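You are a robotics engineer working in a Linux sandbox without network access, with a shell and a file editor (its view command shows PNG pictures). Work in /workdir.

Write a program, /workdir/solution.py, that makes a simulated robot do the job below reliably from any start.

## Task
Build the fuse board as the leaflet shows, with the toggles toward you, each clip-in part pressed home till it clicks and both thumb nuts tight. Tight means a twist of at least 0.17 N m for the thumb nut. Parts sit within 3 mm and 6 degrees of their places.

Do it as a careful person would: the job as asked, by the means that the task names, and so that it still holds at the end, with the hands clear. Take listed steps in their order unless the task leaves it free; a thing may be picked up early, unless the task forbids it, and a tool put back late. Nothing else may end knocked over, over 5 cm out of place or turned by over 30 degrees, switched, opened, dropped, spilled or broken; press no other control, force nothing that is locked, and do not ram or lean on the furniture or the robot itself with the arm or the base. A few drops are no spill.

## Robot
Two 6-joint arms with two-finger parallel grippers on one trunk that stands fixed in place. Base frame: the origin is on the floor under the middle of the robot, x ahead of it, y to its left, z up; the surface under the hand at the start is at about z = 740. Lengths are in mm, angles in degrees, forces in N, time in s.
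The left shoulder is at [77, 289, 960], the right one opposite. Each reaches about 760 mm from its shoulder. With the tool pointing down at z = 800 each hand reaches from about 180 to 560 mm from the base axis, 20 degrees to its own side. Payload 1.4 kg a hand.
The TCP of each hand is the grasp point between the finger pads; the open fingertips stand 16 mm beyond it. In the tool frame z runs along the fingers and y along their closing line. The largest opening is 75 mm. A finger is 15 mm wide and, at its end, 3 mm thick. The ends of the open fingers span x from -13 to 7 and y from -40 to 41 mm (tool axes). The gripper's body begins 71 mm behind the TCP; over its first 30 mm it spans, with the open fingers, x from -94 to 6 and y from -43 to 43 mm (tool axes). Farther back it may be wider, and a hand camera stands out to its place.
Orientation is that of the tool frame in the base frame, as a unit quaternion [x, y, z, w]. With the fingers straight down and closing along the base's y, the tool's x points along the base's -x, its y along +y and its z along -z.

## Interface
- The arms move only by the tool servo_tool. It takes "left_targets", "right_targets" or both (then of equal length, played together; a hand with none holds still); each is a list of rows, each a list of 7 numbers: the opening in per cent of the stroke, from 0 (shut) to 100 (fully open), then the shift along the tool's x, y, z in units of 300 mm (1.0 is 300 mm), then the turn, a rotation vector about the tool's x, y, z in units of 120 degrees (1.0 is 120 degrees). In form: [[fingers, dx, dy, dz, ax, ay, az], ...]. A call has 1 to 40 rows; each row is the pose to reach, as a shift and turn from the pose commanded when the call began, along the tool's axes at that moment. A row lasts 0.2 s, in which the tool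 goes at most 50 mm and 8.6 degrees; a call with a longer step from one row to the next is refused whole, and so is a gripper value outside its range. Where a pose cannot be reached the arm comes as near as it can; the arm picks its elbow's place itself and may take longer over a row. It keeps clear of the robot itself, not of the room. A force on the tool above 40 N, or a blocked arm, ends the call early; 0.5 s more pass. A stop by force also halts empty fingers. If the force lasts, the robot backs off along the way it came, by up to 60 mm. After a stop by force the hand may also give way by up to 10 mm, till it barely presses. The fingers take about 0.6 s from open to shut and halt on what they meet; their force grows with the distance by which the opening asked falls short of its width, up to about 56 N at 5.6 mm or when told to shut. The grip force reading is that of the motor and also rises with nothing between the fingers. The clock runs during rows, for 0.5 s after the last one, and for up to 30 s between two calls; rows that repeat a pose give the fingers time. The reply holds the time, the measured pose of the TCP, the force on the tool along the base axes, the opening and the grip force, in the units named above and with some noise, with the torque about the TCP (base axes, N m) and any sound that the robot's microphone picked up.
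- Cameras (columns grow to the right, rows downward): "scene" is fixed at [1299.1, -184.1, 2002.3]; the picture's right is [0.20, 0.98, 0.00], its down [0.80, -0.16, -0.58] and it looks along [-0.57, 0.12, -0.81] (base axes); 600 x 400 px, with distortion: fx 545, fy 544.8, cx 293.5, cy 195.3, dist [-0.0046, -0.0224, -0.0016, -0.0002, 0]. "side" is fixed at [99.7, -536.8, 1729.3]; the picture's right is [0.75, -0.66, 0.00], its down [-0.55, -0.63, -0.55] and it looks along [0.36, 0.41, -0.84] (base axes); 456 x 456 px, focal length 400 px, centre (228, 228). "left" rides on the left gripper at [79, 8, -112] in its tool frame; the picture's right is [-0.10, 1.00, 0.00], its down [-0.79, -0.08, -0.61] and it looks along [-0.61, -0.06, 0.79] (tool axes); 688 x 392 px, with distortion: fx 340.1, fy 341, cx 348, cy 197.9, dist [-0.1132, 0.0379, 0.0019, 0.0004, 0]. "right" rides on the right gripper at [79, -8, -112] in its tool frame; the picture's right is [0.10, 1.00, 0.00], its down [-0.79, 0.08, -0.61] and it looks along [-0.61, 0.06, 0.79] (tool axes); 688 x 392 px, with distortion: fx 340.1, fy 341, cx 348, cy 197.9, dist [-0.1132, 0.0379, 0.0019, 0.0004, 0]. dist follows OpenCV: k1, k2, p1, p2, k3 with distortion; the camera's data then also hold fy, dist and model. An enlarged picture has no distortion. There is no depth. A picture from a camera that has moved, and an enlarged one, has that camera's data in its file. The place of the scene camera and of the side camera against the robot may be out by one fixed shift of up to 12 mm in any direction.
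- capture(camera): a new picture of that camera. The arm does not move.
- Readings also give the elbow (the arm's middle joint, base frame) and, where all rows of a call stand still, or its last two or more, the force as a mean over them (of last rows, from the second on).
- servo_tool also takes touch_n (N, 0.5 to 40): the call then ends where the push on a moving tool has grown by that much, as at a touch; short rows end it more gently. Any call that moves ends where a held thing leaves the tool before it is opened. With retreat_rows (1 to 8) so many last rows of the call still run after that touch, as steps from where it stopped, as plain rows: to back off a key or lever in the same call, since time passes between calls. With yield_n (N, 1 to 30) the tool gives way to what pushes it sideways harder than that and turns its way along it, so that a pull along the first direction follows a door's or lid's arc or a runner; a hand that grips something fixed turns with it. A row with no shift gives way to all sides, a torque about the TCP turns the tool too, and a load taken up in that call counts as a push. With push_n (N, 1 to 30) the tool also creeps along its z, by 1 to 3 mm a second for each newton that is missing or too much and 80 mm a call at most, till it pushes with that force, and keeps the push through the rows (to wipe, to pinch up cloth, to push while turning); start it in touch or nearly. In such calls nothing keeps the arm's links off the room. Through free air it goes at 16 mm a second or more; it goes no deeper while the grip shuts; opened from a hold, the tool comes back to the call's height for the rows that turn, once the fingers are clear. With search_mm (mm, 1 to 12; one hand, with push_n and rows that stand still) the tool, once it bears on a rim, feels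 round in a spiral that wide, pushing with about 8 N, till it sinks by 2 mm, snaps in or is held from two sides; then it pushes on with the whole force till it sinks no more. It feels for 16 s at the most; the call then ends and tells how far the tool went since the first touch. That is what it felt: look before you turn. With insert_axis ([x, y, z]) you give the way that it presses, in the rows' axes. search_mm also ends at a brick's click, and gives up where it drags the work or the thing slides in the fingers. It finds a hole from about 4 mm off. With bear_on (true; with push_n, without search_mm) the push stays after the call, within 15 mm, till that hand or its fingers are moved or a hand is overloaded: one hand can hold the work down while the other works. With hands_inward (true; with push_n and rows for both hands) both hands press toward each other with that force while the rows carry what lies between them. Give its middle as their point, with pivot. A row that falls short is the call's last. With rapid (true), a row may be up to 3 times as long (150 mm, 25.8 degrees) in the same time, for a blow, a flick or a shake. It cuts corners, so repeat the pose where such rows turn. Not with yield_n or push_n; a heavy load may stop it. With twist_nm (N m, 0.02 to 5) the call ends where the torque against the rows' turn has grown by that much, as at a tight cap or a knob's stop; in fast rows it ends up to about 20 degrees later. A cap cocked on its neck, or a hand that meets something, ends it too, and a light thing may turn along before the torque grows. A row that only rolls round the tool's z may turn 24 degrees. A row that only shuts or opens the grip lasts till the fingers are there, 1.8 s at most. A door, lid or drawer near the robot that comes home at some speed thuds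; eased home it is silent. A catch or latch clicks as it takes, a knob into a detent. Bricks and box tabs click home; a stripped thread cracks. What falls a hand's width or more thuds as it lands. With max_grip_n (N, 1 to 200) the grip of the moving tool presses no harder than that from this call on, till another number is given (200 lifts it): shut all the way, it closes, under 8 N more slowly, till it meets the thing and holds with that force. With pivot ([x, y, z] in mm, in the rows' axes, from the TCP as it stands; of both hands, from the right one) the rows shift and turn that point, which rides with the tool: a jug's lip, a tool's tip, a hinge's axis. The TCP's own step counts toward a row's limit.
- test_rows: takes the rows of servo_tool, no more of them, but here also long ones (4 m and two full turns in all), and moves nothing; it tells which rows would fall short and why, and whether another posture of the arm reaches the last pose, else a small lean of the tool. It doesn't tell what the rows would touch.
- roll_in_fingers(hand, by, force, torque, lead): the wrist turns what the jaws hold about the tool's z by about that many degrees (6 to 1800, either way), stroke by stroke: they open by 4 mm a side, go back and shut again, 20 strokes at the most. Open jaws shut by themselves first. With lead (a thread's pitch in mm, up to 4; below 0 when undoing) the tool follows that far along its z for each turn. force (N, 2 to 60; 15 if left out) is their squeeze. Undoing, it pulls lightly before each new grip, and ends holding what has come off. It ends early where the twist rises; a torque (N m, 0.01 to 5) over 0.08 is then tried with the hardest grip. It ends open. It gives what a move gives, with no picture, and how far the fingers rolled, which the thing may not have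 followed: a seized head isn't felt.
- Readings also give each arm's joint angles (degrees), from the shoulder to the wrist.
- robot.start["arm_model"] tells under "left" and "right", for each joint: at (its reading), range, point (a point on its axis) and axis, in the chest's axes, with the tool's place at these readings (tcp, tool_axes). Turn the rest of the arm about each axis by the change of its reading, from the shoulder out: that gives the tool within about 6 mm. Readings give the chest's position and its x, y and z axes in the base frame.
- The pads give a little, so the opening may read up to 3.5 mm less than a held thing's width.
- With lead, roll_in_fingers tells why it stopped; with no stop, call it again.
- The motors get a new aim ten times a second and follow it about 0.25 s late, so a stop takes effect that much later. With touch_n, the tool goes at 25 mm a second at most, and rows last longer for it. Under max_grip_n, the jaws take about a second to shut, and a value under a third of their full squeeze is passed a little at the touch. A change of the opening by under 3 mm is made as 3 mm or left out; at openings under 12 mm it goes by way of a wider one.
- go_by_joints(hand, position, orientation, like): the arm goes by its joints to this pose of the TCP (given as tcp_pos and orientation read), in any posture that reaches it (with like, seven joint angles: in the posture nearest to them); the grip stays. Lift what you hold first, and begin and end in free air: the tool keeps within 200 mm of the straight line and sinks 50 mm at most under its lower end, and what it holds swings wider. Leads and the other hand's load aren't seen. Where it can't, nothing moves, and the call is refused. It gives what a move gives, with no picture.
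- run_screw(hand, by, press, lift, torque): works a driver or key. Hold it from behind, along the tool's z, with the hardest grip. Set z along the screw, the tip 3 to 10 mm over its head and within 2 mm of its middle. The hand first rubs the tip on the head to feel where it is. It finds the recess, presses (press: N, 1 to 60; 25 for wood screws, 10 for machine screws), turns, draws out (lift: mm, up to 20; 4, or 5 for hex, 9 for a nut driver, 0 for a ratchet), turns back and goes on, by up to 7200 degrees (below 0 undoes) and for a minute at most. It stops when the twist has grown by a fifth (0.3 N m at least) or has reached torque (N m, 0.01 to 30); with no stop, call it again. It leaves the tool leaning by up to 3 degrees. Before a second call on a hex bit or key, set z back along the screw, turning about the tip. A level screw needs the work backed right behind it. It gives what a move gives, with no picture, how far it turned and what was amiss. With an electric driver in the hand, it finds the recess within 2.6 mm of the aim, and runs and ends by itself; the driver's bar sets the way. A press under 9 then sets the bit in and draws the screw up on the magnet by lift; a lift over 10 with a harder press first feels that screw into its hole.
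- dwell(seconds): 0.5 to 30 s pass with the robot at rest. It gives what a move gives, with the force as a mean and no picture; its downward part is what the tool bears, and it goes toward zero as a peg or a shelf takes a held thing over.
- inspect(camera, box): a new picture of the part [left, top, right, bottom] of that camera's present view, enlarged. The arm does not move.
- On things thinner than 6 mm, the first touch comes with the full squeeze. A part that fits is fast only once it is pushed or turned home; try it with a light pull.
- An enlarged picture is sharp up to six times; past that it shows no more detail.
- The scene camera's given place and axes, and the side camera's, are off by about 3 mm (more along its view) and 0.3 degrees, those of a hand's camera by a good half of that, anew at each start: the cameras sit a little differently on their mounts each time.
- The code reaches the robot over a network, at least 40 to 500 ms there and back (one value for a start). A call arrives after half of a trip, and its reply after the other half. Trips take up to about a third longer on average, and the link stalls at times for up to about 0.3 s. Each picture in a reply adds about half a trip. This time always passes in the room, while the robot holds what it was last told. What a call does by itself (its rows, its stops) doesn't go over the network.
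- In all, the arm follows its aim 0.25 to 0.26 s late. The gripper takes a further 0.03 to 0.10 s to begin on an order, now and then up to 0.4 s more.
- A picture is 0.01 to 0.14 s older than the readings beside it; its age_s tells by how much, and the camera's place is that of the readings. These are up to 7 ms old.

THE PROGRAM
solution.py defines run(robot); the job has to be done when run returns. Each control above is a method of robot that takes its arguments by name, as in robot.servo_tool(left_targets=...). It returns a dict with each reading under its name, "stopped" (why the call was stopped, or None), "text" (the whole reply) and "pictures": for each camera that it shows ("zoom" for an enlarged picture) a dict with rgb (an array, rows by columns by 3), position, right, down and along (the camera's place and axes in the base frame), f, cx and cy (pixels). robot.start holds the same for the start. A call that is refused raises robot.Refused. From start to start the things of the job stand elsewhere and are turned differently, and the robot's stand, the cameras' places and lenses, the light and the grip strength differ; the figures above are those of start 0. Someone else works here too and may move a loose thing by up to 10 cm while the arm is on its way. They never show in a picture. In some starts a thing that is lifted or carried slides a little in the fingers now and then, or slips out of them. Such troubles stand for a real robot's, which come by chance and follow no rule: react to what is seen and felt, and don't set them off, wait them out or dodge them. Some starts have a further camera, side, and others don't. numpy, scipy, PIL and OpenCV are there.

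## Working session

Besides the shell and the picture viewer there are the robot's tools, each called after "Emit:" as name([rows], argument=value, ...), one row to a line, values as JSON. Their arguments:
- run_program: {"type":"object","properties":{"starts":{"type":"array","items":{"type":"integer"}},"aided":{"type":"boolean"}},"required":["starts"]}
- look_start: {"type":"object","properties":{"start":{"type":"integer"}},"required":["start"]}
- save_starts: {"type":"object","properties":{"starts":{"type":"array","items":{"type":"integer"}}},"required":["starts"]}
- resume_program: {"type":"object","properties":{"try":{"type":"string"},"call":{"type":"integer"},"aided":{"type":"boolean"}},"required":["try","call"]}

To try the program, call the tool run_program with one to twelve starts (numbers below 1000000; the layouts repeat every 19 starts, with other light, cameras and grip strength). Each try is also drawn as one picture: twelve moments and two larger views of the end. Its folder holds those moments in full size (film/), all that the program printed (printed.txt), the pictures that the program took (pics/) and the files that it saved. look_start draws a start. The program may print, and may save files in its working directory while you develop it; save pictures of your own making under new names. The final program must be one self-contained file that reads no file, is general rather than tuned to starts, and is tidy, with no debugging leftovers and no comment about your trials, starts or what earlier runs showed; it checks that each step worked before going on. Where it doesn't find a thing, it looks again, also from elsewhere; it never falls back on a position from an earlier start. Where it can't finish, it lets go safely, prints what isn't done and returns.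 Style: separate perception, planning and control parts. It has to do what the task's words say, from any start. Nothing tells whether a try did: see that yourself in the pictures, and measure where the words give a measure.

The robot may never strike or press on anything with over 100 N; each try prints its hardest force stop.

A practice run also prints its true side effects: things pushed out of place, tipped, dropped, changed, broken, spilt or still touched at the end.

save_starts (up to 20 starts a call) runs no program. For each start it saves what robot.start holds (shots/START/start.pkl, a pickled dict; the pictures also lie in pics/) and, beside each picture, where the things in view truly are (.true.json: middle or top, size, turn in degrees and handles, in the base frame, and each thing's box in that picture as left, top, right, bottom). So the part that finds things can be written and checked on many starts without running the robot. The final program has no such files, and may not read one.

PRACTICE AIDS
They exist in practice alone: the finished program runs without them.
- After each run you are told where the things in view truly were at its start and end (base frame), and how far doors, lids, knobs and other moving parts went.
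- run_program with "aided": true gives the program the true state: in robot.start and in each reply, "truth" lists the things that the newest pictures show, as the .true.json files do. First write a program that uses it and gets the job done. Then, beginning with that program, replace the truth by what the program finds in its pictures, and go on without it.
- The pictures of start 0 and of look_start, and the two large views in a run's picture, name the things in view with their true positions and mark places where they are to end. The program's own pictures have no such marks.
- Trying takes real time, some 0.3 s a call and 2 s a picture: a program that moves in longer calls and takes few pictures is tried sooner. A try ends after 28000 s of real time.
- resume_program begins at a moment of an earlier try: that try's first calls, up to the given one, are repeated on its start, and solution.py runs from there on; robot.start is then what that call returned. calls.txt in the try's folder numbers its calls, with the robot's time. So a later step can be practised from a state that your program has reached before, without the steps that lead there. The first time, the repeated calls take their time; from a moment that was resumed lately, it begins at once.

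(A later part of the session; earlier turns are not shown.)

```bash
cd /workdir; ls; ls src dev; wc -l src/*; cat dev/hooks.py; cat dev/plan.py; cat dev/tail.py; cat dev/exp12.py; cat dev/build.sh
```

```text
__pycache__
dev
pics
runs
shots
solution.py
src
start0
dev:
a.png
ana10.py
ana11.py
ana12.py
ana13.py
ana14.py
ana15.py
ana17.py
ana18.py
ana6.pkl
ana6.py
ana6b.py
ana6c.py
ana8.py
ana9.py
b.png
base.py
blob.py
board.pkl
build.sh
c.png
col.py
conv.py
data
det.py
det.sh
entries.py
exp1.py
exp10.py
exp11.py
exp12.py
exp13.py
exp14.py
exp15.py
exp2.py
exp3.py
exp4.py
exp5.py
exp6.py
exp7.py
exp8.py
exp9.py
fitboard.py
fitfix.py
fitnut.py
fitparts.py
flex.py
flex2.py
flex3.py
fric.py
fric2.py
fricplot.py
hand.py
hooks.py
kin.py
lab.py
log.sh
m.py
map.py
mont.py
off.py
par.sh
params.py
plan.py
rect.py
reg.py
resume.py
scenes0.png
scenes1.png
scenes2.png
scenes3.png
show.py
sub.py
sum.sh
sv.py
tail.py
tools.py
trueboard.pkl
trueboard.py

src:
10_geometry.py
20_models.py
30_vision.py
40_calibration.py
50_survey.py
60_planning.py
70_control.py
75_eyes.py
80_job.py
90_hands.py
95_run.py
   209 src/10_geometry.py
   303 src/20_models.py
   229 src/30_vision.py
    92 src/40_calibration.py
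   251 src/50_survey.py
   493 src/60_planning.py
   241 src/70_control.py
    44 src/75_eyes.py
   249 src/80_job.py
   259 src/90_hands.py
   150 src/95_run.py
  2520 total


# ---------------- development hooks ----------------
import pickle,time,sys,traceback,re
np.set_printoptions(precision=1,suppress=True,linewidth=220)
_DBG=open('dbg.txt','w',buffering=1)
def dbg(*a): print(*a,file=_DBG)
LOG=[];STATE={'n':0,'calls':0,'truth':{}}
def dump(view):
    return dict(png=cv2.imencode('.png',view.raw)[1],f=view.f,centre=view.centre,valid=cv2.imencode('.png',view.valid)[1],frame=view.frame,balance=view.balance.copy(),size=view.size,margin=view.margin,
                blockers=[([(s.paint,s.corners) for s in sh.solids],fr) for sh,fr in view.blockers],name=view.camera)
def overlay(view,things,tag,others=()):
    im=np.clip(view.raw[...,::-1]*view.balance[::-1]*115,0,255).astype('u1')
    for (shape,frame),col in zip(things,[(0,0,255),(0,255,0),(255,0,255)]*9):
        try: o=Outline(view,shape,frame,others)
        except Exception: continue
        for p in o.pixels: cv2.circle(im,tuple(np.round(p*16).astype(int)),10,col,-1,cv2.LINE_AA,4)
    STATE['n']+=1;cv2.putText(im,tag,(4,im.shape[0]-6),0,.5,(0,255,255),1);cv2.imwrite('v%03d.jpg'%STATE['n'],im);return 'v%03d'%STATE['n']
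def wrap(cls,name,after=None,before=None):
    old=getattr(cls,name) if not isinstance(cls,dict) else cls[name]
    def new(*a,**k):
        pre=before(*a,**k) if before else None
        r=old(*a,**k)
        if after: after(r,pre,*a,**k)
        return r
    if isinstance(cls,dict): cls[name]=new
    else: setattr(cls,name,new)
def save(): pickle.dump(LOG,open('log.pkl','wb'))
class Counting:
    def __init__(s,robot): s.robot=robot;s.start=robot.start;s.Refused=robot.Refused
    def __getattr__(s,n):
        f=getattr(s.robot,n)
        def g(**k):
            STATE['calls']+=1;r=f(**k)
            extra=[l for l in r.get('text','').split('\n') if not re.match(r'(time_s|stops so far|left_|right_|chest|left joints allow|right joints allow)',l) and l.strip()]
            if n not in('capture','inspect') and extra: dbg('      said[%d]'%STATE['calls'],' | '.join(extra)[:300])
            if r.get('truth'): STATE['last']=[t for t in r['truth'] if isinstance(t,dict)]
            return r
        return g
KN={k.name:k for k,_ in ASSEMBLY}
def checkpoint(scene):
    st=dict(cal=(scene.calibration.first_board,scene.calibration.values,scene.calibration.sightings),leaflet=scene.leaflet,corr=scene.cameras.corrections,bal=scene.cameras.balances,
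            wide={n:dump(v) for n,v in scene.cameras.wide.items()},parts=[(p.kind.name,{k:v for k,v in vars(p).items() if k!='kind'}) for p in scene.parts],
            arms=[({k:v for k,v in vars(a).items() if k not in('robot','calibration','friction','held','reply')},vars(a.friction),a.held and scene.parts.index(a.held)) for a in scene.arms])
    pickle.dump(st,open('ck%d.pkl'%STATE['calls'],'wb'));dbg('CHECKPOINT',STATE['calls'],'t',max(a.reply['time_s'] for a in scene.arms))
def undump(d):
    v=View.__new__(View);v.raw=cv2.imdecode(d['png'],1);v.valid=cv2.imdecode(d['valid'],0);v.slopes={}
    for k in ('f','centre','frame','balance','size','margin'): setattr(v,k,d[k])
    v.camera=v.name=d['name'];v.blockers=[(Shape([Solid(p,*np.split(c,2)) for p,c in sh]),fr) for sh,fr in d['blockers']];return v
def restore(robot,blob,calls):
    import base64,zlib
    st=pickle.loads(zlib.decompress(base64.b85decode(blob)));scene=Scene.__new__(Scene);C=scene.calibration=Calibration(st['cal'][0]);C.values,C.sightings=st['cal'][1:];C.refit()
    scene.leaflet=st['leaflet'];scene.parts=[Part(KN[n],**d) for n,d in st['parts']];scene.arms=[]
    for d,fr,h in st['arms']:
        a=Arm.__new__(Arm);a.push=np.zeros(6);vars(a).update(d);a.robot=robot;a.calibration=C;a.friction=Friction();a.clicks=0;'widening' in fr and vars(a.friction).update(fr);a.held=None if h is None else scene.parts[h];a.reply={'time_s':0};scene.arms.append(a)
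    c=scene.cameras=Cameras.__new__(Cameras);c.robot=robot;c.arms={a.name:a for a in scene.arms};c.wide={n:undump(d) for n,d in st['wide'].items()};c.fixed=[n for n in c.wide if n not in c.arms];c.corrections=st['corr'];c.balances=st['bal']
    STATE['calls']=calls;return scene
def r2(a): return np.round(a,2).tolist()
VERB=1
def _fol(r,pre,self,path,speed=FAST,*a,**k):
    if VERB>1: dbg('      follow',self.name[0],speed,'miss',r2(self.joints-path[-1]),self.tool[:3,3]-self.model.tool(path[-1])[:3,3])
wrap(Arm,'follow',_fol)
wrap(Arm,'settle',lambda r,pre,self,tool,*a,**k: dbg('    settle',(STATE['calls']-pre)//2,untwist(inverse(tool)@self.tool)),lambda *a,**k:STATE['calls'])
wrap(Arm,'grip',lambda r,pre,self,*a,**k: dbg('    grip',self.name,a,self.width,self.reply[self.name+'_gripper_force']))
wrap(Handler,'reach',lambda r,pre,arm,hover,goal,*a: dbg('    reach',untwist(inverse(goal)@arm.tool),'q',arm.joints.round()));Handler.reach=staticmethod(Handler.reach)
def _m(r,pre,self,view,part,frame,spread,pivot=None):
    P=pivot if pivot is not None else shift(part.middle)
    v=overlay(view,[(part.kind.shape,r.frame)],part.kind.name,self.scenery(part))
    if VERB: dbg('      match',view.camera,'%.2f n%d'%(r.score,r.points),untwist(inverse(P)@r.frame@inverse(frame)@P),v)
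wrap(Scene,'match',_m)
def true_middle(part):
    c=[t for t in STATE.get('last',[]) if part.kind.name.split()[-1] in t['name'] and part.kind.name.split()[0] in t['name']]
    if c:
        t=min(c,key=lambda t:norm(t['centre']-part.middle));return 'TRUE-est %s tilt %s yaw %s'%(t['centre']-part.middle,t.get('tilt'),t.get('yaw'))
wrap(Scene,'refit_held',lambda r,pre,self,arm,views: dbg('    refit',untwist(inverse(arm.hold)@pre),true_middle(arm.held)),lambda self,arm,views:arm.hold)
wrap(Scene,'register',lambda r,pre,self,arm: dbg('    register',untwist(inverse(arm.tool)@arm.model.base@inverse(pre)@arm.tool),overlay(r,[(BOARD,self.board)],'board',self.scenery()[1:])),lambda self,arm:arm.model.base)
wrap(Scene,'overview',lambda r,pre,self: STATE.__setitem__('views',r))
def _ts(r,pre,self,*a,**k):
    pickle.dump([('survey',dump(v)) for v in STATE['views']]+[('board',self.board,self.calibration.values)],open('survey%d.pkl'%STATE['calls'],'wb'))
    dbg('stock',[(p.kind.name[:2]+p.kind.name.split()[-1][:2],*p.middle[:2].round().astype(int).tolist()) for p in self.parts if not p.seated])
wrap(Scene,'take_stock',_ts)
FR=open('fric.txt','w',buffering=1)
def _fl(self,path,speed=FAST,opening=None,free=True,push=None,**k): return self.aims_along(path,speed)[1]*free
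wrap(Arm,'follow',lambda r,pre,self,path,speed=FAST,*a,**k: pre.any() and print(self.side,speed,[k for k,_ in ASSEMBLY].index(self.held.kind) if self.held else -1,*r2(self.joints),*pre,*r2(self.aim-self.motors),*r2(self.joints-path[-1]),*r2(self.burden(self.joints)/(self.held.kind.weight if self.held else 1)),file=FR),_fl)
def _pl(self,m,p):
    pre=STATE.get('cpu',0);STATE['cpu']=time.process_time()
    if m: dbg('MOVE',p.kind.name,m.arm.name,m.action,'%.1f'%m.cost,'at',p.middle[:2].round(),'grip',m.grip.tools[:3,3],m.grip.tools[:3,2],m.grip.tools[:3,0],m.grip.widths,'goal',m.goal[:3,3],'%.0fs'%(time.process_time()-pre))
wrap(Job,'carry_out',None,_pl)
wrap(Scene,'search',lambda r,pre,self,part: dbg('    search',part.kind.name,pre.round(),'->',part.middle.round(),part.frame[2,:3].round(1),true_middle(part)),lambda self,part:part.middle)
wrap(Job,'recover',lambda r,pre,self,t: checkpoint(self.scene),lambda self,t: dbg('TROUBLE',t,[(f.name,f.lineno) for f in traceback.extract_tb(t.__traceback__)][1:] if VERB>1 else [f.name for f in traceback.extract_tb(t.__traceback__) if f.name!='new'][1:]))
wrap(Job,'install',None,lambda self,kind,seat:(checkpoint(self.scene),dbg('STEP',[i for i,(k,s) in enumerate(ASSEMBLY) if s is seat][0],kind.name)))
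def off(arm):
    A=STATE['seat'];return untwist(inverse(pose(A[0],A[1][:3,3]))@arm.tool@inverse(arm.hold)@inverse(A[1])@pose(A[0],A[1][:3,3]))
def _en(self,arm,seat): STATE['seat']=(self.scene.board[:3,:3],self.scene.board@seat);checkpoint(self.scene)
wrap(Handler,'enter',lambda r,pre,self,arm,seat: STATE.pop('seat') and None,_en)
wrap(Arm,'move',lambda r,pre,self,*a,**k: 'seat' in STATE and self.held and dbg('    at',off(self),self.reply[self.name+'_ft_force'],self.joints.round() if not 'push' in k else ''))
wrap(Handler,'look_at_held',lambda r,pre,self,arm,*a: 'seat' in STATE and dbg('    measured',off(arm)))
wrap(Arm,'anchor',None,lambda self: dbg('    anchor',self.reply.get(self.name+'_ft_force'),'clicks',self.clicks))
def _sn(self,arm,stroke): STATE['seat']=(self.scene.board[:3,:3],stroke[0]);checkpoint(self.scene);dbg('    stroke',len(stroke)*5)
wrap(Handler,'start_nut',lambda r,pre,self,arm,stroke: STATE.pop('seat') and None,_sn)
wrap(Handler,'tighten',lambda r,pre,self,arm,tools: dbg('    tighten',r))
wrap(Handler,'take_again',None,lambda arm,tools: dbg('    again',arm.torque,arm.width,arm.reply[arm.name+'_ft_force'],(arm.tool@inverse(arm.hold))[2,3].round(1)));Handler.take_again=staticmethod(Handler.take_again)
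def _so(r,pre,self,arm,seat):
    v=self.cameras.take(arm.name);fit=fit_pose([v],NUT.shape,self.scene.board@seat,(.5,.5,3,.1,.1,.1),self.scene.scenery(pre));dbg('    nut seen',(inverse(self.scene.board@seat)@fit.frame)[:3,3],fit.score,overlay(v,[(NUT.shape,fit.frame)],'n'))
wrap(Handler,'screw_on',_so,lambda self,arm,seat:arm.held)
exec(open('/workdir/dev/tools.py').read())
KN={k.name:k for k in KINDS+[LEAFLET]}
class FA:
    def __init__(s,name,model): s.name=name;s.side=SIDES[name];s.model=model;s.home=solve_joints(s.side,pose(pointing_down(28*s.side),(280,420*s.side,985)));s.joints=s.home;s.opening=75;s.held=None;s.failures=[];s.keep_out=[]
def world(s):
    L=pickle.load(open(f'dev/data/{s}.pkl','rb'));_,B,vals=L[-1];C=Calibration(B);models,_=C.unpack(vals)
    F=[(KN[n],T) for n,T in pickle.load(open(f'dev/data/found{s}.pkl','rb'))]
    return [FA(n,models[SIDES[n]]) for n in SIDES],B,F[0][1],[Part(k,T) for k,T in F[1:]]
def fake(s):
    arms,B,LF,parts=world(s)
    for a,b in zip(arms,arms[::-1]): a.keep_out=boxed(b.model.body(b.home,STROKE),30)
    S=Scene.__new__(Scene);S.calibration=Calibration(B);S.arms=arms;S.leaflet=LF;S.parts=parts;return S
if __name__=='__main__':
  for s in map(int,sys.argv[1:]):
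    S=fake(s);P=Planner(S);t0=time.time();txt=[];nm=lambda k:k.name[:2]+k.name.split()[-1][:2];QUICK=os.environ.get('QUICK')
    def do(m,p,kind):
        a=m.action;r='%s%s%s%.0f'%('' if p.kind is kind else '[%s]'%nm(p.kind),m.arm.name[0].upper(),'G' if a=='drag' else a.split()[-1][0],m.cost)
        if a=='drag': r+='(%d,%d)'%tuple((m.goal-m.start)[:2,3])
        p.frame=m.goal;p.seated=a=='seat'
        for arm in S.arms: arm.held=None
        if a=='hand over':
            t=S.other(m.arm);t.held,t.hold,t.width,t.tool=p,m.second_grip.tools,m.second_grip.widths-1,m.goal@m.second_grip.tools
        return r
    for part in S.loose():
        line=''
        for it in range(8):
            if not P.shut_in(part): break
            m,p=P.free(part)
            if not m: line+='FAIL';break
            line+=do(m,p,part.kind)
        if line: txt.append('early '+nm(part.kind)+':'+line)
    for kind,seat in ASSEMBLY:
        line=nm(kind)+':'
        if not S.loose(kind): txt.append(line+'absent');continue
        easy=[p for p in S.loose(kind) if QUICK and min([o.grips.costs.min() for o in P.takings(p,S.obstacles(p))],default=99)<7]
        if easy: easy[0].frame=S.board@seat;easy[0].seated=True;continue
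        for it in range(8):
            m,p=P.toward_seat(kind,seat)
            if not m: p=S.loose(kind)[0];line+='FAIL(%d,%d)'%tuple(p.middle[:2]);p.frame=S.board@seat;p.seated=True;break
            line+=do(m,p,kind)
            if m.action=='seat': break
        txt.append(line)
    print(s,' '.join(txt),'%.0fs'%(time.time()-t0),__import__('resource').getrusage(0).ru_maxrss//1024,flush=True)
_run=run
def run(robot):
    try: _run(robot)
    except Exception: dbg('FAILED',traceback.format_exc()[-500:])
    import resource;dbg('END rss',resource.getrusage(0).ru_maxrss//1024,'cpu %.0f'%time.process_time())
def run(robot):
    robot=Counting(robot)
    if 'BLOB' in globals(): scene=restore(robot,BLOB,CALLS)
    else: scene=Scene(robot);scene.calibrate();scene.take_stock();checkpoint(scene)
    job=Job(scene)
    if -1 in STEPS: job.fetch_early()
    for i,(kind,seat) in enumerate(ASSEMBLY):
        if i in STEPS: job.install(kind,seat)
    checkpoint(scene)
    for arm in scene.arms: scene.park(arm)
#!/bin/bash
# build.sh [extra files]: solution.py = src/*.py + extras
cd /workdir; cat src/*.py "$@" > solution.py; python3 -m py_compile solution.py && wc -l solution.py
```

```bash
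cd /workdir; sed -i 's/s.failures=\[\];s.keep_out=\[\]/s.failures=[];s.keep_out=[];s.mishaps=0/' dev/plan.py; time QUICK=1 timeout 570 python3 dev/plan.py 9 60 147 167 2>&1 | tail -20
```

```text
9 early grgr:LG41(0,149) resw:RG34(-47,36)RG30(-27,12)[yebr]Rd4Ro9Ls1 hoho:LG27(-58,-68)[clco]Ld2LG26(-67,99)Ld6Ls2 112s 258
60 resw:[yebr]Rd5Ro10Ls2 hoho:LG23(-89,-3)Ls2 49s 258
147 blba:RG35(-33,49)RG29(-52,-28)RG29(-28,-8)[resw]Rd7Ro9Ls1 69s 258
167 grba:RG34(-19,23)RG37(-18,-23)[yebr]Rd2Ro15Ls3 61s 258
real	4m52.329s
user	5m47.129s
sys	0m2.034s
```

```bash
cd /workdir; cat src/70_control.py src/75_eyes.py src/80_job.py
```

```text
# ======================================================================================
# Control: one arm
# ======================================================================================

ROW_TIME = .2
AIM_LIMITS = JOINT_LIMITS + [.3, -.3] - np.outer(np.arange(6) == 2, (6, 0))
FAST, STEADY, SLOW = 200, 90, 25        # mm per second
MOST_LEAD = 122                         # a command farther than this from the tool makes the robot stop as blocked


class Friction:
    """How far each joint's aim must lead for it to move: a band whose middle and half width are learnt."""

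    def __init__(self):
        self.band = np.array([[0, .3], [-.3, .31], [-.2, .39], [0, 1.2], [0, 1], [0, .78]])
        self.doubt = np.tile(np.eye(2) * .04, (6, 1, 1))
        self.widening = np.zeros(6)

    def bear(self, torques):
        """The shoulder's and the elbow's bands widen with their loads."""
        self.widening[1:3] = .125 * np.abs(torques[1:3])

    def lead(self, ways):
        return self.band[:, 0] + ways * (self.band[:, 1] + self.widening)

    def drift(self, middle, width=0):
        self.doubt[:, 0, 0] += np.square(middle)
        self.doubt[:, 1, 1] += np.square(width)

    def learn(self, joint, way, lead, noise):
        row = np.array([1, way])
        gain = self.doubt[joint] @ row / (row @ self.doubt[joint] @ row + noise ** 2)
        self.band[joint] += gain * np.clip(lead - self.lead(way)[joint], -1.5, 1.5)
        self.doubt[joint] -= np.outer(gain, row @ self.doubt[joint])


class Arm:
    """An arm with soft, sticky joints. 'Joints' are true angles, 'motors' their readings, 'aim' their command."""

    def __init__(self, robot, name, calibration):
        self.robot, self.name, self.side, self.calibration = robot, name, SIDES[name], calibration
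        self.friction = Friction()
        self.motors, self.slack, self.clicks = None, np.zeros(6), 0
        self.read(robot.start)
        self.aim, self.aim_known = self.motors.copy(), False
        self.opening, self.squeeze, self.push = STROKE, 200, np.zeros(6)
        self.home = solve_joints(self.side, pose(pointing_down(28 * self.side), (280, 420 * self.side, 985)))
        self.keep_out, self.failures = [], []                       # the other arm's room, and tool poses at which moves have failed
        self.held, self.hold, self.held_width = None, None, 0       # a part, the tool's pose in its frame, and the opening
        self.mishaps = 0                                            # since the part was gripped

    def read(self, reply):
        motors = np.array(reply[f'{self.name}_joint angles'], float)[[0, 1, 3, 4, 5, 6]]
        frames = arm_frames(self.side, motors)
        slopes = np.radians(levers(self.side, frames, frames[6, :3, 3]))
        motors += slopes @ np.linalg.solve(slopes.T @ slopes + 9 * np.eye(3), reply[f'{self.name}_tcp_pos'] - frames[6, :3, 3])
        if self.motors is not None:
            self.slack = np.clip(self.slack + (motors - self.motors) / np.maximum(GEAR_PLAY, .1), -1, 1)
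        self.motors, self.reply, self.width = motors, reply, reply[f'{self.name}_width']
        self.clicks += 'snap' in reply.get('text', '')

    @property
    def model(self):
        return self.calibration.models[self.side]

    @property
    def joints(self):
        return self.model.joints(self.motors, self.slack)

    @property
    def tool(self):
        return self.model.tool(self.joints)

    @property
    def camera(self):
        return self.tool @ self.model.mount

    @property
    def torque(self):
        """How hard the tool is kept from turning clockwise about the vertical, in N m."""
        return self.reply[f'{self.name}_wrist_torque'][2]

    def body(self):
        return self.model.body(self.joints, self.width)

    def burden(self, joints):
        """The change of aim that bears the held part's weight."""
        if not self.held:
            return np.zeros(6)
        middle = apply(self.model.tool(joints) @ inverse(self.hold), self.held.kind.shape.middle)
        return self.lean(self.held.kind.weight * Z, middle, joints)

    def posture(self, tool):
        joints = self.model.solve(tool)
        if self.model.margins(joints).min() <= 0:
            raise Trouble(f'the {self.name} hand cannot reach a pose')
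        return joints

    def sighted(self, view, fresh=True):
        """Give a picture of the hand's camera its true pose. A fresh picture's own readings are the newest."""
        if fresh:
            self.motors = solve_joints(self.side, view.frame @ inverse(CAMERA_MOUNTS[self.side]))
        view.frame = self.camera
        view.blockers[:1] = [(hand_in_view(round(self.width + (2 if self.held else 0))), self.tool)]

    def anchor(self):
        """Take the strain out of the arm and make its command known again, by naming the pose where it stands."""
        tool, self.push = tool_pose(self.side, self.motors), np.zeros(6)
        try:
            self.read(self.robot.go_by_joints(hand=self.name, position=tool[:3, 3].tolist(),
                                              orientation=Rotation.from_matrix(tool[:3, :3]).as_quat().tolist(),
                                              like=np.insert(self.motors, 2, 0).tolist()))
        except self.robot.Refused:
            return
        self.aim, self.aim_known = solve_joints(self.side, tool), True

    def send(self, aims, openings=None, **options):
        """Play a list of aims as rows."""
        openings = np.broadcast_to(self.opening if openings is None else openings, len(aims))
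        rows, last = [], self.aim
        for aim, opening in zip(np.clip(aims, *AIM_LIMITS.T), openings):
            step = untwist(inverse(tool_pose(self.side, last)) @ tool_pose(self.side, aim))
            count = int(max(norm(step[:3]) / 46, norm(step[3:]) / 8)) + 1
            rows += [(between, opening) for between in np.linspace(last, aim, count + 1)[1:]]
            last = aim
        while rows:
            tools = inverse(tool_pose(self.side, self.aim)) @ tool_pose(self.side, [aim for aim, _ in rows[:40]])
            steps = untwist(tools)
            count = np.argmax(np.r_[norm(steps[:, 3:]) > 115, True] | np.r_[norm(steps[:, :3]) > 290, True])
            batch, rows = rows[:count], rows[count:]
            targets = np.c_[[opening / STROKE * 100 for _, opening in batch], steps[:count, :3] / 300, steps[:count, 3:] / 120]
            try:
                self.read(self.robot.servo_tool(**{f'{self.name}_targets': targets.tolist()}, **options))
            except self.robot.Refused as refusal:
                self.aim_known = False
                raise Trouble(str(refusal)) from None
            self.aim, self.opening = batch[-1]
            if self.reply['stopped'] or 'out of reach' in self.reply['text']:
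                self.aim, self.aim_known, self.push = self.motors.copy(), False, np.zeros(6)
                if self.held and 'left the tool' in self.reply['text']:
                    raise self.loss()
                raise Trouble(self.reply['stopped'] or f'the {self.name} arm fell short')

    def loss(self):
        """Give up the held part as lost."""
        part, self.held = self.held, None
        part.frame = self.tool @ inverse(self.hold)
        return Lost(part, 'has slipped from the fingers')

    def aims_along(self, path, speed):
        """Aims that carry the joints through some postures, and the way that each joint goes last."""
        path = np.vstack([self.joints, *path])
        self.friction.bear(weight_torques(self.side, path[-1]))
        dense = np.vstack([path[:1]] + [np.linspace(a, b, int(np.abs(b - a).max() / 3) + 2)[1:] for a, b in zip(path, path[1:])])
        tools = tool_pose(self.side, dense)
        steps = untwist(inverse(tools[:-1]) @ tools[1:])
        lengths = np.r_[0, np.cumsum(np.max([norm(steps[:, :3]), 5.5 * norm(steps[:, 3:]), 5 * np.abs(np.diff(dense, axis=0)).max(1)], 0))]
        count = int(lengths[-1] / speed / ROW_TIME) + 1
        pace = np.r_[.6, np.ones(count), (.6, .3, .12) if speed > SLOW else ()]
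        marks = np.cumsum(pace) / pace.sum() * lengths[-1]
        goals = np.transpose([np.interp(marks, lengths, column) for column in dense.T])
        aims, ways, farthest, run = [], np.zeros(6), path[0].copy(), np.zeros(6)
        resting = np.clip(self.aim - self.push - self.motors - self.burden(path[0]), self.friction.lead(-.7), self.friction.lead(.7))
        for goal in goals:
            moves = ((goal - farthest) * ways > 0) | (np.abs(goal - farthest) > .1)
            turned = np.where(moves, np.sign(goal - farthest), ways)
            run = np.where(turned == ways, run, 0) + np.abs(goal - farthest) * moves
            ways, farthest = turned, np.where(moves, goal, farthest)
            lead = self.friction.lead(ways) + self.burden(goal) - self.model.excess(goal, ways)
            still = self.motors + self.burden(goal) + resting
            if not aims:
                aims.append(np.where(ways != 0, path[0] + lead, still))
            aims.append(np.where(ways != 0, farthest + lead, still))
        return aims + aims[-1:], ways * (run > .5)

    def follow(self, path, speed=FAST, opening=None, free=True, push=None, **options):
        """Go through some postures, with a push if given; in free air, learn from where the joints come to rest."""
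        before, push = self.motors, np.zeros(6) if push is None else push
        aims, ways = self.aims_along(path, speed)
        pushes, self.push = np.linspace(self.push, push, len(aims) - 1), push
        self.send(aims + pushes[np.r_[:len(pushes), -1]], opening, **options)
        travel = min(np.abs(self.motors - before).max(), 40)
        self.friction.drift(.04 + .004 * travel, .02 + .002 * travel)
        self.slack = np.where(ways != 0, ways, self.slack)
        leads = self.aim - self.motors - self.burden(self.joints)
        for joint in np.nonzero(ways * free)[0]:
            self.friction.learn(joint, ways[joint], leads[joint], .06 if speed <= SLOW else .15)

    def line(self, tool, start=None):
        """Postures along the straight way to a tool pose."""
        start = self.tool if start is None else start
        step = untwist(inverse(start) @ tool)
        count = int(max(norm(step[:3]) / 20, norm(step[3:]) / 8)) + 1
        return [self.posture(start @ twist(step * share)) for share in np.arange(1, count + 1) / count]

    def move(self, tool, speed=STEADY, **options):
        self.follow(self.line(tool), speed, **options)

    def settle(self, tool, run_up, tolerance=.6, tries=4, point=(0, 0, 0)):
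        """Come to rest at a pose exactly. Joints at rest jump when they start, so each try takes a run-up."""
        goal = self.posture(tool)
        back = np.nan_to_num(self.model.solve(shift(run_up) @ tool) - goal)
        back = np.where(back < 0, -1, 1) * np.maximum(np.abs(back), .8)
        for _ in range(tries):
            miss = untwist(shift(-np.array(point)) @ inverse(tool) @ self.tool @ shift(point))
            if norm(miss[:3]) < tolerance and norm(miss[3:]) < tolerance:
                break
            self.follow([goal + back], STEADY, free=False)
            self.follow([goal], SLOW)

    def grip(self, opening, squeeze=None):
        """Move the fingers alone."""
        options = {} if squeeze in (None, self.squeeze) else {'max_grip_n': squeeze}
        self.squeeze = squeeze or self.squeeze
        self.send([self.aim] * 4, opening, **options)

    def lean(self, force, point, joints=None):
        """The change of aim that makes the tool push with a force at a point."""
        frames = self.model.frames(self.joints if joints is None else joints)
        return np.degrees(levers(self.side, frames, point) @ force / JOINT_STIFFNESS)

    def press(self, point, aside):
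        """Press down at a point ever harder till something clicks, and ease off again."""
        start, clicks = self.motors, self.clicks
        try:
            for force in (8, 13, 17, 21, 25, 29, 33):
                push = self.lean(aside - force * Z, point)
                aim = start + push + self.friction.lead(np.clip(push, -1, 1))
                if self.clicks > clicks or norm((tool_pose(self.side, aim) - tool_pose(self.side, start))[:3, 3]) > MOST_LEAD:
                    break
                self.send(np.linspace(self.aim, aim, 4)[[1, 2, 3, 3]])
            for force in (22, 26, 30):
                if self.clicks == clicks and force > self.reply[f'{self.name}_ft_force'][2] - 2:
                    self.send([self.aim] * 12, push_n=force)
        except Lost:
            raise
        except Trouble:
            pass
        self.anchor()


# ======================================================================================
# Control: the cameras
# ======================================================================================

TABLE_SPOTS = np.array([(x, y, TABLE) for x in np.linspace(240, 700, 20) for y in np.linspace(-480, 480, 41)])


class Cameras:
    """Takes pictures and gives each its true pose, its colour balance and what of the robot hides its sight."""

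    def __init__(self, robot, arms):
        self.robot, self.arms = robot, {arm.name: arm for arm in arms}
        self.wide = {name: View(picture) for name, picture in robot.start['pictures'].items()}
        self.fixed = [name for name in self.wide if name not in self.arms]
        self.corrections = {name: np.eye(4) for name in self.fixed}
        self.balances = {name: wood_balance(view.colours(TABLE_SPOTS)) for name, view in self.wide.items()}

    def take(self, name, points=None, closest=4):
        """A picture, enlarged round some points if they are given."""
        wide, arm = self.wide[name], self.arms.get(name)
        if arm:
            wide.frame = arm.camera
        box = None if points is None else wide.box_round(points, closest)
        if box is None or box[2] - box[0] > .85 * wide.size[0]:
            view = View(self.robot.capture(camera=name)['pictures'][name])
        else:
            view = View(self.robot.inspect(camera=name, box=box)['pictures']['zoom'])
        view.camera, view.balance = name, self.balances[name]
        if arm:
            arm.sighted(view)
        else:
            view.frame = self.corrections[name] @ view.frame
        view.blockers += [thing for other in self.arms.values() if other is not arm for thing in other.body()]
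        return view

    def rebalance(self, views, known):
        """Set each camera's colour balance by the table top in its pictures."""
        for name in {view.camera for view in views}:
            own = [view for view in views if view.camera == name]
            colours = np.vstack([view.colours(TABLE_SPOTS[Swatch(view, known).at(TABLE_SPOTS) != UNSEEN]) for view in own])
            self.balances[name][:] = wood_balance(colours)
        View.gradients.cache_clear()


# ======================================================================================
# The scene: what is known about the things on the table, and how it is kept true
# ======================================================================================

# Bearing from the shoulder, distance from it, height, yaw and lean of a hand that looks over its half of the table.
LOOKOUTS = ((25, 250, 1040, 0, 8), (-5, 260, 1080, 0, 14), (-35, 280, 1080, 0, 14),
            (-10, 330, 960, 70, -10), (10, 330, 960, -70, -10), (-20, 400, 1030, 30, 14), (22, 400, 1010, 0, 16))
GOOD_FIT, HELD_FIT = .38, .3
HOLD_SPREAD = np.array([1, .5, 1, 1.2, 2.5, 1.2])


@dataclass(eq=False)
class Part:
    kind: Kind
    frame: np.ndarray
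    seated: bool = False

    @property
    def middle(self):
        return apply(self.frame, self.kind.shape.middle)

    @property
    def corners(self):
        return apply(self.frame, self.kind.hull.corners)


class Scene:
    def __init__(self, robot):
        self.calibration = Calibration(pose(rot_z(-90), (500, 0, TABLE)))
        self.arms = [Arm(robot, name, self.calibration) for name in SIDES]
        for arm, other in zip(self.arms, self.arms[::-1]):
            arm.keep_out = boxed(other.model.body(other.home, STROKE), 30)
        self.cameras = Cameras(robot, self.arms)
        self.leaflet = self.board @ shift(0, 170, 0)
        self.parts = []

    @property
    def board(self):
        return self.calibration.board

    @property
    def area(self):
        """The part of the bench round the board where things can lie."""
        return self.board[:2, 3:] + [[-300, 400], [-600, 600]]

    @property
    def holder(self):
        return next((arm for arm in self.arms if arm.held), None)

    def other(self, arm):
        return self.arms[arm is self.arms[0]]

    def placed(self, without):
        for arm in self.arms:
            if arm.held:
                arm.held.frame = arm.tool @ inverse(arm.hold)
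        return [part for part in self.parts if part not in without]

    def loose(self, kind=None):
        return [part for part in self.parts if not part.seated and kind in (None, part.kind)]

    def obstacles(self, *without):
        return ([(BOARD_HULL, self.board), (LEAFLET.hull, self.leaflet), (TRUNK, np.eye(4))]
                + [(part.kind.hull, part.frame) for part in self.placed(without)])

    def scenery(self, *without):
        return [(BOARD, self.board), (LEAFLET.shape, self.leaflet)] + [(part.kind.shape, part.frame) for part in self.placed(without)]

    def route(self, arm, posture, opening=None):
        load = arm.held and apply(inverse(arm.hold), arm.held.kind.skin)
        *links, hand = self.other(arm).body()
        obstacles = self.obstacles(arm.held) + boxed(links, 15) + [hand]
        arm.model.base = arm.model.usual_base
        arm.follow(plan_route(arm, arm.joints, posture, max(arm.width, opening or 0), obstacles, load), opening=opening)

    def park(self, arm):
        if np.abs(arm.joints - arm.home).max() > 8:
            self.route(arm, arm.home)

    def travel(self, arm, posture, opening=None):
        """Go to a posture, once the other arm is out of the way if its hand is empty."""
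        if not self.other(arm).held:
            self.park(self.other(arm))
        self.route(arm, posture, opening)

    def sight_board(self, arm, view, doubt):
        """Fit the board in a hand's picture and let that improve the calibration."""
        first = not self.calibration.sightings
        guesses = [shift(x, y, 0) @ self.board for x in (-40, 0, 40) for y in range(-160, 161, 40)] if first else [self.board]
        spread = doubt * np.array([9, 9, 9, 2.5, 2.5, 2.5])
        fit = max((fit_pose([view], BOARD, guess, spread, pivot=view.frame) for guess in guesses), key=lambda fit: fit.score * min(fit.points, 300))
        fit = fit_pose([view], BOARD, fit.frame, (3, 3, 3, 1, 1, 1), pivot=fit.frame, count=600)
        if fit.score < .4 or fit.points < 150:
            return False
        if first:
            self.calibration.restart(pose(self.board[:3, :3], (*fit.frame[:2, 3], TABLE)))
        self.calibration.add(arm.side, arm.motors, arm.slack, view.frame, fit)
        self.leaflet = self.board @ shift(0, 170, 0)
        return True

    def calibrate(self):
        """Find the board, and learn from it where the arms and all the cameras truly are."""
        for arm in self.arms:
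            arm.anchor()
        for arm in self.arms:
            eyes, seen = [], 0
            while seen < 6 and len(eyes) < 12:
                target = self.board[:3, 3] + 20 * Z
                self.travel(arm, plan_viewpoint(arm, target, max(220, 340 - 30 * seen), self.obstacles(), eyes))
                view = self.cameras.take(arm.name)
                eyes.append(view.frame[:3, 3])
                seen += self.sight_board(arm, view, max(.25, 1 / (1 + seen)))
            if seen < 3:
                raise Trouble(f'the {arm.name} camera does not find the board')
        stops, corners = self.lookouts(), apply(self.board, BOARD.corners)
        for name in list(self.cameras.fixed):
            self.travel(*stops[self.clearest(name, corners, stops)])
            view = self.cameras.take(name, corners)
            fit = fit_pose([view], BOARD, self.board, (8, 8, 8, .3, .3, .3), pivot=view.frame)
            if fit.score > GOOD_FIT:
                self.cameras.corrections[name] = self.board @ inverse(fit.frame)
            else:
                self.cameras.fixed.remove(name)

    def lookouts(self):
        """Arms, each with a posture in which it looks over the table or rests."""
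        stops = []
        for arm in self.arms:
            for bearing, distance, height, yaw, lean in LOOKOUTS:
                place = (60, 300 * arm.side, height) + rot_z(bearing * arm.side) @ X * distance
                posture = arm.model.solve(pose(pointing_down((bearing + yaw) * arm.side, lean), place))
                if arm.model.margins(posture).min() > 1:
                    stops.append((arm, posture))
        return stops

    def clearest(self, name, points, stops):
        """The index of the stop at which the arms hide the fewest of some points from a fixed camera."""
        wide = self.cameras.wide[name]
        bodies = [arm.model.body(posture, STROKE) + self.other(arm).model.body(self.other(arm).home, STROKE) for arm, posture in stops]
        return np.argmin([np.isfinite(wide.trace(body, wide.project(points))[0]).sum() for body in bodies])

    def overview(self):
        """Pictures of the whole table from both hands, and of each tile of it from the fixed cameras."""
        stops, views = self.lookouts(), []
        tile = np.array(list(itertools.product(np.linspace(-170, 170, 7), np.linspace(-230, 230, 9), (0, 70))))
        tiles = [(name, self.board[:3, 3] + (x, y, 0) + tile) for name in self.cameras.fixed for x in (-115, 175) for y in (-400, 0, 400)]
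        moments = [self.clearest(name, points, stops) for name, points in tiles]
        for index, (arm, posture) in enumerate(stops):
            self.travel(arm, posture)
            views.append(self.cameras.take(arm.name))
            views += [self.cameras.take(name, points, 6) for (name, points), moment in zip(tiles, moments) if moment == index]
        return views

    def look_round(self, spot):
        """Three pictures of a spot on the table from different sides."""
        arm, views = self.arms[int(spot[1] < 0)], []
        for _ in range(3):
            eyes = [view.frame[:3, 3] for view in views]
            self.travel(arm, plan_viewpoint(arm, np.r_[spot[:2], TABLE + 15], 270, self.obstacles(), eyes))
            views.append(self.cameras.take(arm.name))
        return views

    def take_stock(self):
        """Look over the whole table for the parts that are not yet fitted, and more closely wherever something is in doubt."""
        views, seated = self.overview(), [part for part in self.parts if part.seated]
        known = [(BOARD_HULL, self.board), (TRUNK, np.eye(4))] + [(part.kind.hull, part.frame) for part in seated]
        self.cameras.rebalance(views, known)
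        self.leaflet = find_leaflet(Survey(views, known).best_views(LEAFLET.shape, self.board @ shift(0, 225, 0), 5), self.board)
        wanted, looked_at = [kind for kind, _ in ASSEMBLY], []
        for part in seated:
            wanted.remove(part.kind)
        for last in (False, False, True):
            survey = Survey(views, known + [(LEAFLET.hull, self.leaflet)])
            found = survey.find_all(wanted, self.area)
            self.parts = seated + [Part(kind, frame) for kind, frame, _ in found]
            spots = [frame[:3, 3] for _, frame, score in found if score < SURE_MATCH] + survey.strange_spots(self.area)[:2 * (len(wanted) - len(found))]
            count = len(views)
            for spot in spots * (not last):
                if all(norm((spot - other)[:2]) > 110 for other in looked_at):
                    looked_at.append(spot)
                    views += self.look_round(spot)
            if len(views) == count:
                break

    def search(self, part):
        """Find a part anew near its last place."""
        spot = np.r_[part.middle[:2], TABLE + 15]
        self.parts.remove(part)
        views = self.look_round(spot) + [self.cameras.take(name, cube_round(spot, 170), 6) for name in self.cameras.fixed]
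        score, frame = Survey(views, self.obstacles()).find(part.kind, np.clip(spot[:2, None] + [-190, 190], *self.area.T[..., None]))
        if score < LEAST_MATCH:
            raise Trouble(f'the {part.kind.name} is not to be found')
        part.frame = frame
        self.parts.append(part)

    def match(self, view, part, frame, spread, pivot=None):
        """Fit a part to a picture; the score tells how well both edges and colour agree."""
        others = self.scenery(part)
        fit = fit_pose([view], part.kind.shape, frame, spread, others, pivot)
        fit.score *= min(1, fit.points / 40) * min(1, .4 + key_share(view, part.kind, fit.frame, others))
        return fit

    def relocate(self, part, view):
        """Bring a loose part's pose up to date from a close picture. Returns whether it is still about where it was."""
        kind, middle = part.kind, shift(part.middle)
        guesses = [part.frame]
        if not kind.round:
            guesses += [middle @ pose(rot_z(180)) @ inverse(middle) @ part.frame, part.frame @ pose(rot_z(180))]
        guesses = [guess for index, guess in enumerate(guesses) if all(distance_between(kind, guess, other) > 1 for other in guesses[:index])]
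        for doubt in (4, 12):
            spread = (doubt, doubt, 1.5, .4, .4, .01 if kind.round else 2 + doubt)
            fits = [self.match(view, part, guess, spread) for guess in guesses]
            guess, best = max(zip(guesses, fits), key=lambda pair: pair[1].score + .03 * (pair[1] is fits[0]))
            if best.score > GOOD_FIT:
                frame = weigh_fits(kind.shape, guess, middle, np.diag(np.square((20, 20, 1, .2, .2, 20))), [(view, best)], 110 / kind.shape.radius)
                stayed, part.frame = distance_between(kind, frame, part.frame) < 9, frame
                return stayed
        raise Lost(part, 'is not where it was')

    def refit_held(self, arm, views):
        """Measure how a part sits in the fingers. A picture only tells where it is across the line of sight."""
        part, pads = arm.held, arm.tool @ shift(0, 0, 8)
        frame = arm.tool @ inverse(arm.hold)
        slide = unit(pads[2, :3] * (1, 0, 1))
        for doubt, needed in ((1, HELD_FIT), (3, GOOD_FIT)):
            spread = HOLD_SPREAD * (doubt, 1, doubt, 1, .25 if part.kind.round else doubt, 1)
            fits = [self.match(view, part, frame, spread * (2.5, 2, 2.5, 1, 1.5, 1), pads) for view in views]
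            if fits[0].score > needed:
                break
        else:
            raise Trouble(f'the {part.kind.name} does not sit in the fingers as it should')
        good = [(view, fit) for view, fit in zip(views, fits) if fit.score > HELD_FIT]
        part.frame = weigh_fits(part.kind.shape, frame, pads, doubt_matrix(spread, 1.5 * doubt * slide), good,
                                150 / part.kind.shape.radius if len(views) > 1 else 20)
        arm.hold = inverse(part.frame) @ arm.tool

    def register(self, arm):
        """Set an arm's model right for the place at hand by its picture of the board. Returns the picture."""
        view = self.cameras.take(arm.name)
        built = Shape(BOARD.solids + [solid.moved(inverse(self.board) @ part.frame) for part in self.parts
                                      if part.seated for solid in part.kind.shape.solids])
        loose = [(part.kind.shape, part.frame) for part in self.placed(()) if not part.seated]
        fit = fit_pose([view], built, self.board, (1.2, 1.2, 1.2, .25, .25, .25), loose, view.frame, 1200)
        if fit.score > .3:
            arm.model.base = self.board @ inverse(fit.frame) @ arm.model.base
            arm.sighted(view, False)
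        return view
```

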